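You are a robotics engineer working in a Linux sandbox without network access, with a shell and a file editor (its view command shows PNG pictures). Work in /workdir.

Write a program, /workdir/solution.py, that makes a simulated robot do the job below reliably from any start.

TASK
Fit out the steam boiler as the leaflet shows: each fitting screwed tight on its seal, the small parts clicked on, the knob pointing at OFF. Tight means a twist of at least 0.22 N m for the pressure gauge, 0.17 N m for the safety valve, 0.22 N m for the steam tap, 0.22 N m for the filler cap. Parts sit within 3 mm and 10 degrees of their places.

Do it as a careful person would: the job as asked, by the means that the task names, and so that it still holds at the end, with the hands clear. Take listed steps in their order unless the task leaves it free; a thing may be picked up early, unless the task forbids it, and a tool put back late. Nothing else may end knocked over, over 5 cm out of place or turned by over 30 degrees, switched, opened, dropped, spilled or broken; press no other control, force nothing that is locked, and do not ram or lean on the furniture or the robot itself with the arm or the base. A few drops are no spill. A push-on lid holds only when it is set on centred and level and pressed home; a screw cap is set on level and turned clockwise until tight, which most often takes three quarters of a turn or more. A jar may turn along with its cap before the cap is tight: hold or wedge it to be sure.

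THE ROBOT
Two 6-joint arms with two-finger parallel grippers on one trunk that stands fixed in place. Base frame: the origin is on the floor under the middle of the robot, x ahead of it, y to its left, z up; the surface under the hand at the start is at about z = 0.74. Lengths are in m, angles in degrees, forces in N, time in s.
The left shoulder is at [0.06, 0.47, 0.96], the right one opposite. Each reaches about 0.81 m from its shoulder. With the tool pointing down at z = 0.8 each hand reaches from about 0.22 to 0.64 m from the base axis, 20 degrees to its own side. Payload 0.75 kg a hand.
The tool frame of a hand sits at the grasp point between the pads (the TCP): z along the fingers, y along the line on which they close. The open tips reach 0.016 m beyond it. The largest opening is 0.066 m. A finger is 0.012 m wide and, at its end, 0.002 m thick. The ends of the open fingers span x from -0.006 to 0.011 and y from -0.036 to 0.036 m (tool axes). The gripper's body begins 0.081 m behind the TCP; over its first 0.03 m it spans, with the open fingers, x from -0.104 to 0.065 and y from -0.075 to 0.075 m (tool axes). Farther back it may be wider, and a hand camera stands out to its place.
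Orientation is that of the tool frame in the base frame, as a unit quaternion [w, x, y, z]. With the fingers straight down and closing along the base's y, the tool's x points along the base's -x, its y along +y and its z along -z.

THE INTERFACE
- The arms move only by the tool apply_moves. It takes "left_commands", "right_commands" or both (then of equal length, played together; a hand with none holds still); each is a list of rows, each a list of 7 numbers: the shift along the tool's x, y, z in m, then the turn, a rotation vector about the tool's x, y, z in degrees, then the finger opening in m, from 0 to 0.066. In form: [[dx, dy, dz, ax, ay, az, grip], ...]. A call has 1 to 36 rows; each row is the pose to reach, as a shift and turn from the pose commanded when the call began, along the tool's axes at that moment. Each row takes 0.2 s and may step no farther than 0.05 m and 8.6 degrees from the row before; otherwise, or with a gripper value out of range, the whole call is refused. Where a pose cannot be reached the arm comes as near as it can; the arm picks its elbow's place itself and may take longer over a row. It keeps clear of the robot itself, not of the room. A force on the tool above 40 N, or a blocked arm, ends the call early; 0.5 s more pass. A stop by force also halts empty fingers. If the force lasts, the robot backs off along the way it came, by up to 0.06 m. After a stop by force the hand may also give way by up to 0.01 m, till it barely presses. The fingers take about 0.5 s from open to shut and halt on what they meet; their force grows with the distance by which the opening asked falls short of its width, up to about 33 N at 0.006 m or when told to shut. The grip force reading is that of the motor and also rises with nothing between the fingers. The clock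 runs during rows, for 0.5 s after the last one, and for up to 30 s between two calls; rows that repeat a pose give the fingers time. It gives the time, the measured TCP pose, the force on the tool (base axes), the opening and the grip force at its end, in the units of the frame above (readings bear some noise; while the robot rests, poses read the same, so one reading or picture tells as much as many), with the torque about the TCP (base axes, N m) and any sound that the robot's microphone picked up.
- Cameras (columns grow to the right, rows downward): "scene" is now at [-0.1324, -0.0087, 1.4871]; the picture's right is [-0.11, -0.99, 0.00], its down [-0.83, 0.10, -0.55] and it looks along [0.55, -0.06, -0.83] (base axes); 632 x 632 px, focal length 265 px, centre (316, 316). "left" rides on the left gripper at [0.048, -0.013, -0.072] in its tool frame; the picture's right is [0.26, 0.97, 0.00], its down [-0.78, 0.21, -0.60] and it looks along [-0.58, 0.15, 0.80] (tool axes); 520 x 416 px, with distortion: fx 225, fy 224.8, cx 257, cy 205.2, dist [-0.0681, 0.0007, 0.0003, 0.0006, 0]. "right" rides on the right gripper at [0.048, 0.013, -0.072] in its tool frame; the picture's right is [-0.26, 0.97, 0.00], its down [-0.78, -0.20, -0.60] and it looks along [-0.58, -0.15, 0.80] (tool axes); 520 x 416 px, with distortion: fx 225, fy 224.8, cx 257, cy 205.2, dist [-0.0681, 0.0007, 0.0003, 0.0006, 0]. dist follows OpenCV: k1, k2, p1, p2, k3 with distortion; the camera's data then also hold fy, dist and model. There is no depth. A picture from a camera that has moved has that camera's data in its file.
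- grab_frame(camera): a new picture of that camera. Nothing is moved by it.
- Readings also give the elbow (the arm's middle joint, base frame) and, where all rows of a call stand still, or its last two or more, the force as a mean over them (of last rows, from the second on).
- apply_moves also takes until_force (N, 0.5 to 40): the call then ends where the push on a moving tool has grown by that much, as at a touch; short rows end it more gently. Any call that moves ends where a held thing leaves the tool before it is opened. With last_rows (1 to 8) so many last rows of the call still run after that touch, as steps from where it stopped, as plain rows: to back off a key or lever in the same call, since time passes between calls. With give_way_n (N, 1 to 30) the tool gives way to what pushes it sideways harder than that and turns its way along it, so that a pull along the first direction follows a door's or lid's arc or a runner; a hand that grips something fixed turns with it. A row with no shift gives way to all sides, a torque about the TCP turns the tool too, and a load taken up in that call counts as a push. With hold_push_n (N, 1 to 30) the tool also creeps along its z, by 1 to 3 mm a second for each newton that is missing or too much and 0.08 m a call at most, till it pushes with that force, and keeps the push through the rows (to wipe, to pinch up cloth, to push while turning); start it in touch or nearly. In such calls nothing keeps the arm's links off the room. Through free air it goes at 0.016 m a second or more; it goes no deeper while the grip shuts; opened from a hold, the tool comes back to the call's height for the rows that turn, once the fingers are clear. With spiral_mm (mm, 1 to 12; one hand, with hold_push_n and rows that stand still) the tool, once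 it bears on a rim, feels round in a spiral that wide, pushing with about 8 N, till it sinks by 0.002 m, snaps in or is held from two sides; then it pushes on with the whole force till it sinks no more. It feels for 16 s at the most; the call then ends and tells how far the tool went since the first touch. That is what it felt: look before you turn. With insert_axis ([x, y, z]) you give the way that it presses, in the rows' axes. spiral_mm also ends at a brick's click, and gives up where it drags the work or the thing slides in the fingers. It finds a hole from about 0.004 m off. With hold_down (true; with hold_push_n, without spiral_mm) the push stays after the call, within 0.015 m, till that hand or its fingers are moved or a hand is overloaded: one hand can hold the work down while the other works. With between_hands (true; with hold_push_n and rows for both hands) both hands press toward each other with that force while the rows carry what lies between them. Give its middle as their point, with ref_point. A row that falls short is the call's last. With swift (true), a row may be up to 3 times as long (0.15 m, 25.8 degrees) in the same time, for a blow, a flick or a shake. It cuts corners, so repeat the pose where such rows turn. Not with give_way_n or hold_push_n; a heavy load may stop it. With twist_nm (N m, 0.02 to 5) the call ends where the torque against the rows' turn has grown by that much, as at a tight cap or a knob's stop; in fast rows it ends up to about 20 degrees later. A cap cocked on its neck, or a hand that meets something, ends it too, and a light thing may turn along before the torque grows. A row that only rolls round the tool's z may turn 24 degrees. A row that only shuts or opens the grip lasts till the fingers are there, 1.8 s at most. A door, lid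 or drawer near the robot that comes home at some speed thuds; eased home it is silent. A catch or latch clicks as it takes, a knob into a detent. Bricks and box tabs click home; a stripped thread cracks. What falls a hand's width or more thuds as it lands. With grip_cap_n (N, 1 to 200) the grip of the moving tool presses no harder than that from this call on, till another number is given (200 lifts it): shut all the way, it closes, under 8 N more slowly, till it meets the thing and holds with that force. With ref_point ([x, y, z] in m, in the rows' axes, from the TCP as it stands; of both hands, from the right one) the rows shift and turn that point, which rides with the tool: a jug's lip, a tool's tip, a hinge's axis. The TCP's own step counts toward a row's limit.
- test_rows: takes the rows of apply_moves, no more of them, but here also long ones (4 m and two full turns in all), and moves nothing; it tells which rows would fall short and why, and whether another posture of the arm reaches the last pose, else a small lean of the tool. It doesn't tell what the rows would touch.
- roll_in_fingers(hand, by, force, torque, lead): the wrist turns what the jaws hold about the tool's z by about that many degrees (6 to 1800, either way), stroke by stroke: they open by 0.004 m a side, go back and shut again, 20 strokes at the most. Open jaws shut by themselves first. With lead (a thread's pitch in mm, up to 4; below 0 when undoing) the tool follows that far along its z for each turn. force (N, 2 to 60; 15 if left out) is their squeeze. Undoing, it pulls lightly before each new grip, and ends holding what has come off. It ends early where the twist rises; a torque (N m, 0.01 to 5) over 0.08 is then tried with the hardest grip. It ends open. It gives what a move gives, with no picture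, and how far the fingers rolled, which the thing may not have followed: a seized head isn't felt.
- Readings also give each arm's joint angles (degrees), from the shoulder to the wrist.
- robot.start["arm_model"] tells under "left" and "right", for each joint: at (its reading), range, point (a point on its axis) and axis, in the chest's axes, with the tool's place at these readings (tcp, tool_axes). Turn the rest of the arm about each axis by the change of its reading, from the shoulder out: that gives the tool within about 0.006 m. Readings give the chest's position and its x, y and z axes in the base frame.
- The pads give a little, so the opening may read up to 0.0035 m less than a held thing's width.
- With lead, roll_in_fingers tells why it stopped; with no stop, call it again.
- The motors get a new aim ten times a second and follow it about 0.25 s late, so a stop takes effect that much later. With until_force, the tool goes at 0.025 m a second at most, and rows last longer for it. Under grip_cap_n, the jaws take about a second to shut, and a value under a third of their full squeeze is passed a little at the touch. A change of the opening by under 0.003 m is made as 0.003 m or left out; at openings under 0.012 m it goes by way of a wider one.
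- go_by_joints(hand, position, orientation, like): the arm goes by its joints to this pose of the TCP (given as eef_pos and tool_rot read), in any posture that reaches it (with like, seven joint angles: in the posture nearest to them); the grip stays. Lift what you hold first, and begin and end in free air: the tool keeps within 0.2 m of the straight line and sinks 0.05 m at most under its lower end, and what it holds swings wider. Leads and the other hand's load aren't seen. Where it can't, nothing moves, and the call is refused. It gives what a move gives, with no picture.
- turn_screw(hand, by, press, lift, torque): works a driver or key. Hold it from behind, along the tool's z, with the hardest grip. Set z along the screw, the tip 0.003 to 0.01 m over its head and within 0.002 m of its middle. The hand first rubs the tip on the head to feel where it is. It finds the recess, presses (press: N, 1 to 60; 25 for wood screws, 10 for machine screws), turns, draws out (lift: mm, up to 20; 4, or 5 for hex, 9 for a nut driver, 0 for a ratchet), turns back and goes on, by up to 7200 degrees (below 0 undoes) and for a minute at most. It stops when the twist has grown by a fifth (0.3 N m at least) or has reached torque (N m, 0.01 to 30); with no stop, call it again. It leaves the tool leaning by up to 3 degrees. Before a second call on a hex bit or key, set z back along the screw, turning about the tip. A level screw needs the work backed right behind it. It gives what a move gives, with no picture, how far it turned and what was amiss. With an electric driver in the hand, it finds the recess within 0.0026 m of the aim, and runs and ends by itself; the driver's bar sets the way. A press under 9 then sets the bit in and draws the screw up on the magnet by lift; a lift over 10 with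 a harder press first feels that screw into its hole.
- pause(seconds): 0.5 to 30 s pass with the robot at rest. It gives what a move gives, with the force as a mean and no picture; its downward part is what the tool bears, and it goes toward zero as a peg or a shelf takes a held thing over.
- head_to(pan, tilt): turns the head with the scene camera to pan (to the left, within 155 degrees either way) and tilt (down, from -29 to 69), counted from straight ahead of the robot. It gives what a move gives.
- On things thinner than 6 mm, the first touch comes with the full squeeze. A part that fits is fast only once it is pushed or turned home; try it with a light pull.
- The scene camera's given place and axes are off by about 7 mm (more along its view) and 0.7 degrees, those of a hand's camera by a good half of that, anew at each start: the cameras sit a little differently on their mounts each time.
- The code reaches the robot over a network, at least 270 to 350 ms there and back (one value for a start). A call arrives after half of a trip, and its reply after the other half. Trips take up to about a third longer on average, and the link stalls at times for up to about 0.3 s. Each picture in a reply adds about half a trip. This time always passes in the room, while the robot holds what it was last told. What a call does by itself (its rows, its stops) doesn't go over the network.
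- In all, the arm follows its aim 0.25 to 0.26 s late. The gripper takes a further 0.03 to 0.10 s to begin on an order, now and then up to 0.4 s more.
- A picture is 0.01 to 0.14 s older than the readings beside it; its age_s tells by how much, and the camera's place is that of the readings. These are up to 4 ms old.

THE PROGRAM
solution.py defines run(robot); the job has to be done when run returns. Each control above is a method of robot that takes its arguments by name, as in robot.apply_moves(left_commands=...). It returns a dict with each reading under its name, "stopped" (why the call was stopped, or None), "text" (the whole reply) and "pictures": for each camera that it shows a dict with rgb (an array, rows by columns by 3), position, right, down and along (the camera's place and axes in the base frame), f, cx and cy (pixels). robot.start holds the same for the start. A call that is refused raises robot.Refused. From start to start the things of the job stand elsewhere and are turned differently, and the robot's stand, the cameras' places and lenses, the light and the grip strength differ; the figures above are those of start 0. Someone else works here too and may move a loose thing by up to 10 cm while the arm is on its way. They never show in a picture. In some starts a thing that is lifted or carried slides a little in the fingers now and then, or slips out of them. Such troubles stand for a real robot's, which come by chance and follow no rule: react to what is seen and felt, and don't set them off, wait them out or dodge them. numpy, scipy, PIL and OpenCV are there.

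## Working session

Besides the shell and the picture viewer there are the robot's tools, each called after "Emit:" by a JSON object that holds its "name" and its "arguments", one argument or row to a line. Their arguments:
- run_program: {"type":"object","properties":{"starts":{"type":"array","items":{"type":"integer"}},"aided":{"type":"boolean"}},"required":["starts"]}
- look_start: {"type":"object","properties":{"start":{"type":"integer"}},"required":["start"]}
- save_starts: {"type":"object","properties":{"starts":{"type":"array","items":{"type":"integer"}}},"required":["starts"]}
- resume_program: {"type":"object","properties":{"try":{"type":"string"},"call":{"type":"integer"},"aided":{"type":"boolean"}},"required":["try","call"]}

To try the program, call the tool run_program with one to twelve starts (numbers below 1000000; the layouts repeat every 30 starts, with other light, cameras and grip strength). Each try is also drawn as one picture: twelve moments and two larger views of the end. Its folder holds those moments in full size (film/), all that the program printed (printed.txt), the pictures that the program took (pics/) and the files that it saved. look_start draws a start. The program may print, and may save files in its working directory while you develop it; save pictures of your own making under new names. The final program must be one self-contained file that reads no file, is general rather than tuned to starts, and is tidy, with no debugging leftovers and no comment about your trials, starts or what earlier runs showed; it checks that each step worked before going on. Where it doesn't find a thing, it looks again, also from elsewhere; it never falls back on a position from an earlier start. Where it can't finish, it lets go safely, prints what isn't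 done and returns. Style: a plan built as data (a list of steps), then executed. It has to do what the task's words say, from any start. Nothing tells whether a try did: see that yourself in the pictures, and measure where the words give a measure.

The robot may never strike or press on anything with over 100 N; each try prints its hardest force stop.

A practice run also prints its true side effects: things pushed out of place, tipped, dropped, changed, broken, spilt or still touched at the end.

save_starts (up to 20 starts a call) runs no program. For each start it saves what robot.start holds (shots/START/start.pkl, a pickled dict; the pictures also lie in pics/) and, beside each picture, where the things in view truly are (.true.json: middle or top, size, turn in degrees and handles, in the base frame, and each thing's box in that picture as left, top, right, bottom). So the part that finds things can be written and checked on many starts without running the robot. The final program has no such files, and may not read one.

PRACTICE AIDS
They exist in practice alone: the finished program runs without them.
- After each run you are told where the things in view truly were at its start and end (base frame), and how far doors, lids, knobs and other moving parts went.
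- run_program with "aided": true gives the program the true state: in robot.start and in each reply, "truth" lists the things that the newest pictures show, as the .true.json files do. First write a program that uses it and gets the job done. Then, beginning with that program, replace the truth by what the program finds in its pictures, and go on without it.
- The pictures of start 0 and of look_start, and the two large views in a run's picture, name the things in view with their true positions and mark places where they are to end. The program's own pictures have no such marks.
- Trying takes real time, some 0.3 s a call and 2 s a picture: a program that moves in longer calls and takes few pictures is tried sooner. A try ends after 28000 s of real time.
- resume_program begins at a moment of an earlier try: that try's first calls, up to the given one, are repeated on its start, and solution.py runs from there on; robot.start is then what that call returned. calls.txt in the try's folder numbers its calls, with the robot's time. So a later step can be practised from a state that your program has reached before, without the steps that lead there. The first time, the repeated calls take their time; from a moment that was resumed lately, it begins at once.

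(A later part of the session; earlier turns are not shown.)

```bash
cd /workdir; cp -r src dev/src_v11; wc -l src/*; cat mk.sh; cat src/a_geometry.py src/b_arm.py src/c_space.py
```

```text
   113 src/a_geometry.py
   299 src/b_arm.py
   132 src/c_space.py
   137 src/d_solids.py
   211 src/e_vision.py
   205 src/f_things.py
   371 src/g_world.py
   103 src/h_moves.py
   198 src/i_grasps.py
   327 src/j_hands.py
   265 src/k_mates.py
    25 src/l_plan.py
    21 src/m_run.py
  2407 total
#!/bin/bash
# usage: mk.sh experiment.py  -> builds solution.py from src + recorder + experiment
cd /workdir && cat src/[a-y]_*.py dev/rec.py dev/hlp.py dev/$1 > solution.py && python3 -c "import ast;ast.parse(open('solution.py').read())"
import re
from collections import namedtuple
from contextlib import suppress
from functools import cached_property

import cv2
import numpy as np
from scipy.spatial import ConvexHull
from scipy.spatial.transform import Rotation

# ---------------------------------------------------------------------------- rigid geometry
# Poses are 4x4 matrices, lengths are in metres and angles in degrees.

MM = 0.001
UP = np.array([0.0, 0.0, 1.0])
norm = np.linalg.norm


def unit(v):
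    return np.asarray(v, float) / np.maximum(norm(v, axis=-1, keepdims=True), 1e-12)


def ramp(value, low, high):
    return np.clip((value - low) / (high - low), 0, 1)


def turn(vector):
    return Rotation.from_rotvec(np.radians(vector)).as_matrix()


def turn_of(R):
    return Rotation.from_matrix(R).as_rotvec(degrees=True)


def pose(p=(0, 0, 0), R=None):
    T = np.eye(4)
    T[:3, 3] = p
    if R is not None:
        T[:3, :3] = R
    return T


def identities(shape):
    return np.tile(np.eye(4), shape + (1, 1))


def rot(axis, angle):
    """The turn about the axis 'x', 'y' or 'z'; an array of angles gives an array of poses."""
    i, j = {'x': (1, 2), 'y': (2, 0), 'z': (0, 1)}[axis]
    T = identities(np.shape(angle))
    T[..., i, i] = T[..., j, j] = np.cos(np.radians(angle))
    T[..., j, i] = np.sin(np.radians(angle))
    T[..., i, j] = -T[..., j, i]
    return T


def shift(x=0.0, y=0.0, z=0.0):
    T = identities(np.broadcast(x, y, z).shape)
    T[..., 0, 3], T[..., 1, 3], T[..., 2, 3] = x, y, z
    return T


def above(T, height):
    return shift(z=height) @ T


def inverse(T):
    return np.linalg.inv(T)


def apply(T, points):
    points = np.asarray(points, float)
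    if points.ndim == 1:
        return T[..., :3, :3] @ points + T[..., :3, 3]
    return points @ np.swapaxes(T[..., :3, :3], -1, -2) + T[..., None, :3, 3]


def nudge(T, x, centre=None):
    """T shifted by x[:3] and turned by x[3:] about a centre, all in the outer frame."""
    x = np.asarray(x, float)
    centre = T[:3, 3] if centre is None else centre
    move = identities(x.shape[:-1])
    move[..., :3, :3] = turn(x[..., 3:6])
    move[..., :3, 3] = centre + x[..., :3] - move[..., :3, :3] @ centre
    return move @ T


def gap(A, B):
    """The nudge that takes pose B to pose A."""
    return np.r_[A[:3, 3] - B[:3, 3], turn_of(A[:3, :3] @ B[:3, :3].T)]


def between(A, B, step=0.006, swing=3.0):
    """Poses along the straight way from A to B, both included."""
    x = gap(B, A)
    count = int(max(norm(x[:3]) / step, norm(x[3:]) / swing)) + 2
    return nudge(A, np.linspace(0, 1, count)[:, None] * x)


def wrap(angle, period=360.0):
    return (angle + period / 2) % period - period / 2


def heading(v):
    return np.degrees(np.arctan2(v[..., 1], v[..., 0]))


def angle_between(a, b):
    return np.degrees(np.arccos(np.clip((unit(a) * unit(b)).sum(-1), -1, 1)))


def tilt_of(T):
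    return angle_between(T[..., :3, 2], UP)


# ---------------------------------------------------------------------------- the arms
# Joints: waist, shoulder, elbow, forearm roll, wrist pitch, wrist roll.

SIDES = ('left', 'right')
SIGN = {'left': 1, 'right': -1}
SHOULDER = {side: np.array([0.06, 0.47 * SIGN[side], 0.96]) for side in SIDES}
UPPER_ARM, CRANK, FOREARM, HAND = np.hypot(0.3, 0.06), np.degrees(np.arctan2(0.06, 0.3)), 0.3, 0.2
LOWEST = np.array([-110, -70, 27, -160, 15, -168.0])
HIGHEST = np.array([110, 68, 165, 160, 119, 168.0])
STIFFNESS = np.array([120, 200, 400, 58, 200, 20.0])  # N m per radian
STRAIN = 18  # N upward, a reading that the joints' friction does not account for
WIDE = 0.066
TIP = np.array([0.0043, 0.0, 0.016])
RUB_LINES = np.array([0, 0, 0.7, 1.3, 1.9, 2.5, 3, 1.5, 0, -0.7, -1.3, -1.9, -2.5, -3, -3]) * MM


class Trouble(Exception):
    """A step went otherwise than planned."""


class Hopeless(Trouble):
    """A trouble that another try would not mend."""


def forward(side, q):
    """The tool pose at joint angles q."""
    q = np.moveaxis(np.asarray(q, float), -1, 0)
    return (shift(*SHOULDER[side]) @ rot('z', q[0]) @ rot('y', q[1]) @ shift(0.06, 0, 0.3) @ rot('y', q[2])
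            @ shift(z=FOREARM) @ rot('z', q[3]) @ rot('y', q[4]) @ rot('z', q[5]) @ shift(z=HAND))


def solve(side, T):
    """The joint angles for tool pose T, with the elbow up and the wrist bent down."""
    wrist = T[..., :3, 3] - HAND * T[..., :3, 2] - SHOULDER[side]
    cosine = ((wrist ** 2).sum(-1) - UPPER_ARM ** 2 - FOREARM ** 2) / (2 * UPPER_ARM * FOREARM)
    bend = np.arccos(np.clip(cosine, -1, 1))
    pitch = np.arctan2(norm(wrist[..., :2], axis=-1), wrist[..., 2]) \
        - np.arctan2(FOREARM * np.sin(bend), UPPER_ARM + FOREARM * np.cos(bend))
    waist, shoulder, elbow = heading(wrist), np.degrees(pitch) - CRANK, np.degrees(bend) + CRANK
    M = rot('y', -shoulder - elbow) @ rot('z', -waist) @ T
    return np.stack([waist, shoulder, elbow, heading(M[..., :2, 2]), tilt_of(M),
                     heading(M[..., 2, :2] * [-1, 1])], -1)


def slack(q):
    """Degrees left to the nearest working limit of a joint; negative beyond one."""
    return np.minimum(q - LOWEST, HIGHEST - q).min(-1)


def jacobian(side, q, point):
    """How a point on the tool shifts, and the tool turns, for a degree of each joint."""
    T = forward(side, np.vstack([q, q + 0.01 * np.eye(6)])) @ pose(point)
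    return np.stack([gap(moved, T[0]) * 100 for moved in T[1:]], 1)


def nominal_mount(side):
    s = SIGN[side]
    axes = np.array([[0.2572 * s, 0.9663, 0], [-0.7755, 0.2064 * s, -0.5966], [-0.5765, 0.1534 * s, 0.8026]])
    return pose([0.048, -0.013 * s, -0.072], Rotation.from_matrix(axes.T).as_matrix())


def servo_model(q):
    """How far each joint sags from its aim, and how far friction makes it trail."""
    _, shoulder, elbow, roll, pitch, _ = np.moveaxis(np.radians(q), -1, 0)
    sine, cosine = np.sin(shoulder + elbow), np.cos(shoulder + elbow)
    upper, fore, one = 0.06 * np.cos(shoulder) + 0.3 * np.sin(shoulder), 0.3 * sine, np.ones(np.shape(roll))
    hand = HAND * (sine * np.cos(pitch) + cosine * np.sin(pitch) * np.cos(roll))
    sag = [0 * one, 0.03 + 3.83 * upper + 2.31 * fore + 1.71 * hand, -0.35 + 2.43 * fore + 0.19 * hand,
           -2.7 * HAND * sine * np.sin(pitch) * np.sin(roll), 1.2 * hand, 0 * one]
    friction = [0.12 * one, 0.5 + 1.46 * upper + 1.36 * fore + 0.51 * hand, 0.05 + 1.68 * fore - 1.92 * hand,
                0.2 * one, 0.3 * one, 0.25 * one]
    return np.stack(sag, -1), np.stack(friction, -1)


class Arm:
    """One arm: what it was told, what it reads, and where it truly is."""

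    def __init__(self, robot, side, pair):
        self.robot, self.side, self.pair = robot, side, pair
        self.offset = np.zeros(6)
        self.mount, self.stand = nominal_mount(side), np.eye(4)
        self.aim, self.in_step = None, False
        self.lean = np.zeros(6)
        self.grip = self.spread = WIDE
        self.held = self.grasp = self.in_hand = None
        self.clicks = 0
        self.take_reading(robot.start)

    def take_reading(self, reply):
        w, x, y, z = reply[self.side + '_tool_rot']
        read = pose(reply[self.side + '_eef_pos'], Rotation.from_quat([x, y, z, w]).as_matrix())
        self.read = solve(self.side, read)
        self.width, self.squeeze = reply[self.side + '_gripper_width'], reply[self.side + '_grasp_force']
        self.force, self.torque = (np.array(reply[self.side + name]) for name in ('_contact_force', '_ft_torque'))
        self.stop, self.reply = reply['stopped'] or '', reply
        self.in_step &= not self.stop  # a stop of either arm resets what both were told
        self.clicks += bool(re.search('heard.*(snap|click)', reply['text']))

    def call(self, control, **arguments):
        try:
            reply = getattr(self.robot, control)(**arguments)
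        except self.robot.Refused as refusal:
            raise Trouble(f'the {self.side} arm refused a move: {refusal}') from refusal
        for arm in self.pair.values():
            arm.take_reading(reply)

    @property
    def cradling(self):
        return self.held is not None and self.grasp.hold.loose

    @property
    def q(self):
        return self.read + self.offset

    @property
    def tool(self):
        return self.tool_at(self.q)

    def tool_at(self, q):
        return self.stand @ forward(self.side, q)

    def joints_for(self, T):
        return solve(self.side, inverse(self.stand) @ T)

    def jump(self, q):
        """Goes by the joints through free air, which also makes the commanded pose known."""
        aim = q - self.offset - servo_model(q)[0]
        T = forward(self.side, aim)
        x, y, z, w = Rotation.from_matrix(T[:3, :3]).as_quat()
        like = np.insert(aim * [-SIGN[self.side], 1, 1, -SIGN[self.side], 1, -SIGN[self.side]], 2, 0)
        self.call('go_by_joints', hand=self.side, position=T[:3, 3].tolist(), orientation=[w, x, y, z],
                  like=like.tolist())
        self.aim, self.in_step, self.lean = aim, True, np.zeros(6)

    def command(self, aims, pace=1.0, wait=0, **options):
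        """Plays a path of commanded joint angles; pace is the share of the top speed."""
        aims = np.vstack([self.aim, aims])
        T = forward(self.side, aims)
        swing = Rotation.from_matrix(np.swapaxes(T[:-1, :3, :3], 1, 2) @ T[1:, :3, :3]).magnitude()
        lengths = np.maximum.reduce([norm(np.diff(T[:, :3, 3], axis=0), axis=1) / 0.042, np.degrees(swing) / 7.6,
                                     np.abs(np.diff(aims, axis=0)).max(1) / 10]) / pace
        clock = np.r_[0, np.cumsum(lengths + 1e-9)]
        ticks = np.linspace(0, clock[-1], int(clock[-1]) + 2)[1:]
        aims = np.stack([np.interp(ticks, clock, joint) for joint in aims.T], 1)
        aims = np.vstack([aims, np.tile(aims[-1], (wait, 1))])
        while len(aims):
            steps = inverse(forward(self.side, self.aim)) @ forward(self.side, aims[:36])
            turns = turn_of(steps[:, :3, :3])
            count = 1 + int(np.cumprod(norm(np.diff(turns, axis=0), axis=1) < 8.5).sum())
            rows = np.c_[steps[:, :3, 3], turns, np.full(len(steps), self.grip)][:count]
            lead = self.aim - self.read
            self.call('apply_moves', **{self.side + '_commands': rows.tolist()}, **options)
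            if self.cradling and 'left the tool' in self.stop:  # a cradled ring rattles between the pads
                row = re.search(r'row (\d+)', self.stop)
                aims, lean = aims[min(int(row[1]) if row else count, len(aims) - 1):], self.lean
                self.jump(self.q)
                self.lean = lean
            elif self.stop or 'out of reach' in self.reply['text']:
                self.aim = self.read + (-servo_model(self.q)[0] if self.stop else np.clip(lead, -2, 2))
                self.in_step = False
                return False
            else:
                self.aim, aims = aims[count - 1], aims[count:]
        return True

    def insist(self, went):
        if not went:
            raise Trouble(f'the {self.side} arm was stopped: {self.stop or "out of reach"}')

    def follow(self, path, **options):
        """Leads the joints along a path of true angles, allowing for their sag and friction."""
        path = np.vstack([self.q, path])
        leans = [self.lean]
        for step in np.diff(path, axis=0):
            leans.append(np.clip(leans[-1] + step / 0.2, -1, 1))
        path, leans = np.insert(path, 1, path[0], 0), np.insert(leans, 1, leans[1], 0)
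        sag, friction = servo_model(path)
        aims = path - self.offset - sag + 0.85 * friction * leans
        aims += (self.aim - aims[0]) * np.exp(-norm(path - path[0], axis=1, keepdims=True) / 40)
        self.lean = leans[-1]
        return self.command(aims[1:], **options)

    def slide(self, T, **options):
        """Moves the tool along a straight line."""
        path = self.joints_for(between(self.tool, T)[1:])
        if slack(path).min() < min(-5, slack(self.q) - 1):
            raise Trouble('the arm cannot reach that far')
        return self.follow(path, **options)

    def bear(self, T, point, force):
        """Aims at T, and beyond it by as much as makes a point on the tool push straight down with this force."""
        q = self.joints_for(T)
        sag, friction = servo_model(q)
        torques = np.degrees(jacobian(self.side, self.q, point)[:3]).T @ (-UP * force)
        lead = np.degrees(torques / STIFFNESS) + 0.85 * friction * np.eye(6)[1]
        return self.command([q - self.offset - sag + lead], pace=0.15)

    def relax(self):
        """Makes the arm carry just its own weight where it is."""
        self.lean = np.zeros(6)
        self.command([self.read - servo_model(self.q)[0]], pace=0.3)

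    def step_to(self, aim, way=1):
        """Takes a small step; a shoulder that is to go that way is first led to where it stops sticking."""
        if way * (aim[1] - self.aim[1]) > 0:
            sag, friction = servo_model(self.q)
            aim[1] += way * max(0, way * (self.read - sag - self.aim)[1] + 0.85 * friction[1])
            self.lean[1] = way
        self.insist(self.command([aim], wait=1))

    def step_down(self, error, drop, point):
        """Sinks by a step, and takes out most of what a point on the tool is off sideways and in its attitude."""
        aim = self.tool_at(self.aim)
        step = error * [0.6, 0.6, 0, 0.4, 0.4, 0.4] - drop * np.eye(6)[2]
        self.step_to(self.joints_for(nudge(aim, step, apply(aim, point))))

    def inch(self, error, drop, point):
        """A finer step: down or up by the shoulder alone, and sideways by the wrist, which has the least play."""
        rates, step = jacobian(self.side, self.q, point)[:3], np.zeros(6)
        across = error[:2] * 0.9 / max(1, norm(error[:2]) / (2 * MM))
        way = np.sign(drop)
        step[1] = way * max(0, way * np.linalg.solve(rates[:, [1, 3, 4]], np.r_[across, -drop])[0])
        step[3:5] = np.linalg.solve(rates[:2, 3:5], across - rates[:2, 1] * step[1])
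        self.step_to(self.aim + np.clip(step, -3, 3), way)

    def twist(self, T):
        """The torque on the hand about the axis of pose T, with the joints' friction in it."""
        return (self.torque + np.cross(self.tool[:3, 3] - T[:3, 3], self.force)) @ T[:3, 2]

    def error(self, T, point):
        return gap(T @ pose(point), self.tool @ pose(point))

    def home_in(self, T, point, across):
        """Comes down on T till a point on the tool is no farther off sideways than that, or a few steps at that
        height have not got it there."""
        heights = []
        while len(heights) < 18 and np.sum(np.less(heights, 3 * MM)) < 10 and self.force[2] < STRAIN:
            error = self.error(T, point)
            heights.append(-error[2])
            if heights[-1] < MM and norm(error[:2]) < across:
                return
            if heights[-1] > 3 * MM and len(heights) > 4 and heights[-5] - heights[-1] < 1.2 * MM:
                break
            drop = np.clip(0.65 * heights[-1], 0, (6 if heights[-1] > 0.012 else 3.5) * MM) * (heights[-1] > 0.6 * MM)
            (self.step_down if heights[-1] > 4 * MM else self.inch)(error, drop, point)
        if self.error(T, point)[2] < -4 * MM:
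            raise Trouble(f'something is in the way of the {self.side} hand')

    def sink(self, T, point, patience=3):
        """Sinks toward T till it is there or bears lightly on something; returns the height left."""
        heights = [-self.error(T, point)[2]]
        while heights[-1] > 0.5 * MM and self.force[2] < STRAIN \
                and (len(heights) <= patience or heights[-1 - patience] - heights[-1] > 1.5 * MM):
            self.inch(self.error(T, point), np.clip(heights[-1], 1.2 * MM, 2.5 * MM), point)
            heights.append(-self.error(T, point)[2])
        return heights[-1]

    def ease_up(self, height, point):
        """Lifts a point on the tool straight up, step by step."""
        T = above(self.tool, height)
        for _ in range(10):
            if self.error(T, point)[2] > 0:
                self.inch(self.error(T, point), -3 * MM, point)

    def rub(self, T, point):
        """Rubs a point on the tool to and fro over T, line by line, till it drops; returns T moved to that place.
        The shoulder stays as it is, and so does its light push."""
        along = unit(self.tool[:3, 1] * [1, 1, 0])
        axes, weights = np.array([np.cross(along, UP), along]), np.array([5000] * 3 + [1] * 3)
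        moves = (np.linalg.pinv(weights[:, None] * jacobian(self.side, self.q, point) * [1, 0, 1, 1, 1, 1]) * weights)[:, :3]
        first = error = self.error(T, point)
        aim, lag, play = self.aim + moves @ (first[:3] * [1, 1, 0]), 0.0, np.array([2.5, -2.5]) * MM
        for i, line in enumerate(RUB_LINES):
            wanted = np.array([line, (-1) ** i * 3 * MM])
            self.insist(self.command([aim + moves @ axes.T @ (wanted + [lag, play[i % 2]])], pace=0.06))
            error = self.error(T, point)
            if error[2] - first[2] > 1.6 * MM:
                break
            short = wanted + axes @ error[:3]
            lag, play[i % 2] = np.clip([lag + 0.6 * short[0], play[i % 2] + short[1]], -0.009, 0.009)
        self.insist(self.command([aim - moves @ (error[:3] * [1, 1, 0])], pace=0.1))
        return pose(-error[:3] * [1, 1, 0]) @ T

    def push(self, T, point, hardest, enough=99):
        """Pushes down ever harder, till there is a click or it bears at T with enough force; returns the height
        left."""
        force, clicks, counter = 3, self.clicks, np.zeros(3)
        left = self.sink(T, point)
        while force <= hardest and self.clicks == clicks:
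            went = self.bear(pose(counter) @ above(T, left - 0.002), point, force)
            error = self.error(T, point)[:3]
            before, left, counter = left, -error[2], np.clip(counter + error * [0.7, 0.7, 0], -0.005, 0.005)
            if not went or left < -2.5 * MM or left < 2 * MM and before - left < 0.3 * MM and force >= enough:
                break
            force += 3 * (before - left < 2.5 * MM)
        self.relax()
        return left


# ---------------------------------------------------------------------------- free space

TABLE = 0.74


class Bulk:
    """A box or an upright cylinder in its own frame, for keeping clear of."""

    def __init__(self, T, half, round_=False):
        self.T, self.half, self.round = T, np.asarray(half, float), round_
        self.back, self.radius = inverse(T), norm(half)

    def moved(self, T):
        return Bulk(T @ self.T, self.half, self.round)

    def distance(self, points):
        d = np.abs(points @ self.back[:3, :3].T + self.back[:3, 3])
        if self.round:
            d = np.stack([np.hypot(d[..., 0], d[..., 1]), d[..., 2]], -1)
        d -= self.half[-d.shape[-1]:]
        return norm(np.maximum(d, 0), axis=-1) + np.minimum(d.max(-1), 0)

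    def surface(self):
        """Points spread over the outside."""
        heights = np.linspace(-1, 1, int(self.half[2] / 0.006) + 2)
        angles = np.radians(np.arange(0, 360, 30))
        ring = np.c_[np.cos(angles), np.sin(angles)] if self.round else \
            np.array([(1, 1), (1, -1), (-1, 1), (-1, -1)])
        return apply(self.T, np.array([[x, y, z] for z in heights for x, y in ring]) * self.half)


def post(radius, low, high, at=(0, 0)):
    """A cylinder from sizes in mm."""
    return Bulk(shift(at[0] * MM, at[1] * MM, (low + high) / 2 * MM),
                np.array([radius, radius, (high - low) / 2]) * MM, True)


def slab(x, y, z):
    """A box from its spans in mm."""
    spans = np.array([x, y, z]) * MM
    return Bulk(pose(spans.mean(1)), np.diff(spans)[:, 0] / 2)


def finger_section(z):
    """The spans of a finger at z along the tool: across it, and outward from the half opening (mm)."""
    return [np.interp(z, [-55, 16], ends) for ends in ((-26.4, -0.65), (23.35, 9.17), (7.13, 0), (32.9, 1.93))]


def gripper_balls():
    """Balls (x, y, z, radius in mm) that cover one finger, and those that cover the rest of the hand."""
    finger = []
    for z in (16, 11, 5, -2, -10, -19, -29, -40, -52, -66):
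        low, high, inner, outer = finger_section(z)
        high = 29 if z < -45 else high
        finger += [(x, y, z, (16 - z) * 0.04) for x in np.linspace(low, high, 3)
                   for y in ((inner, outer) if z > -15 else (inner, (inner + outer) / 2, outer))]
    body = [(x, y, -97, 19) for x in (-16, 16) for y in np.linspace(-62, 62, 7)]
    body += [(55, y, -88, 18) for y in (-14, 14)] + [(38, 0, -97, 16)]
    body += [(x, y, z, 14) for x, z in ((-96, -110), (-78, -119), (-50, -118)) for y in (-10, 10)]
    body += [(x, y, z, 5) for x, z in ((-100, -96), (-83, -104), (-65, -112), (-109, -116)) for y in (-20, -7, 7, 20)]
    body += [(0, 0, z, 48) for z in (-145, -180, -215)]
    return np.array(finger) * MM, np.array(body) * MM


FINGER_BALLS, BODY_BALLS = gripper_balls()


def hand_balls(width):
    finger = FINGER_BALLS + [0, width / 2, 0, 0]
    return np.vstack([finger, finger * [1, -1, 1, 1], BODY_BALLS])


def clearance(tools, balls, bulks, enough=0.03):
    """For each tool pose, the least gap between the balls that ride on it and the table or a bulk."""
    tools = tools.reshape(-1, 4, 4)
    points = apply(tools, balls[:, :3])
    points[..., 2] += 2.5 * MM * (balls[:, 2] > 0.004)  # fingertips may come right down on what is below them
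    gaps = np.minimum((points[..., 2] - TABLE - balls[:, 3]).min(1), enough)
    coarse = apply(tools, np.array([(0, 0, -0.02), (0, 0, -0.13)]))
    reach = [np.max((norm(balls[:, :3] - (0, 0, z), axis=1) + balls[:, 3])[part], initial=0) + enough
             for z, part in ((-0.02, balls[:, 2] > -0.06), (-0.13, balls[:, 2] <= -0.06))]
    for bulk in bulks:
        near = (bulk.distance(coarse) < reach).any(1) & (gaps > -0.004)
        if near.any():
            gaps[near] = np.minimum(gaps[near], (bulk.distance(points[near]) - balls[:, 3]).min(1))
    return gaps


def joint_line(a, b):
    count = int(np.max(np.abs(b - a) * [1, 1, 0.8, 0.3, 0.35, 0.2]) / 1.5) + 2
    return np.linspace(a, b, count)


def lifted(arm, q, height):
    """The joint angles that put the tool that much higher, and nearer to the shoulder if need be."""
    T = arm.tool_at(q)
    inward = unit((SHOULDER[arm.side] - T[:3, 3]) * [1, 1, 0])
    options = arm.joints_for(np.array([pose(UP * height + inward * d) @ T for d in np.arange(0, 0.16, 0.005)]))
    return next((option for option in options if slack(option) > -4 and option[2] > min(q[2] - 8, 45)), q)


def route(arm, start, goal, balls, bulks, margin=0.025):
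    """A joint path that keeps a margin, less only where it leaves its start and nears its goal."""
    ends = arm.tool_at(np.array([start, goal]))
    end_gaps = clearance(ends, balls, bulks)

    def line_is_free(a, b):
        T = arm.tool_at(joint_line(a, b))
        wanted = [gap_ - 0.002 + 0.2 * norm(T[:, :3, 3] - end[:3, 3], axis=1) for gap_, end in zip(end_gaps, ends)]
        return np.all(clearance(T, balls, bulks) >= np.minimum(margin, np.minimum(*wanted)))

    heights = (0, 0.04, 0.08, 0.13, 0.19, 0.26)
    leaving, nearing = ([q if h == 0 else lifted(arm, q, h) for h in heights] for q in (start, goal))
    ways = [[start, leaving[i], nearing[j], goal] for i in range(6) for j in range(6)]
    ways.sort(key=lambda way: sum(len(joint_line(a, b)) for a, b in zip(way, way[1:])))
    rng = np.random.default_rng(0)
    for _ in range(40):
        via = (start + goal) / 2 + rng.normal(size=6) * [20, 12, 15, 20, 15, 20] + [0, -25, 10, 0, 0, 0]
        ways.append([start, leaving[rng.integers(4)], np.clip(via, LOWEST, HIGHEST), nearing[rng.integers(4)], goal])
    checked = {}
    for way in ways:
        for a, b in zip(way, way[1:]):
            key = a.tobytes() + b.tobytes()
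            if key not in checked:
                checked[key] = line_is_free(a, b)
            if not checked[key]:
                break
        else:
            return np.vstack([start] + [joint_line(a, b)[1:] for a, b in zip(way, way[1:])])
    return None
```

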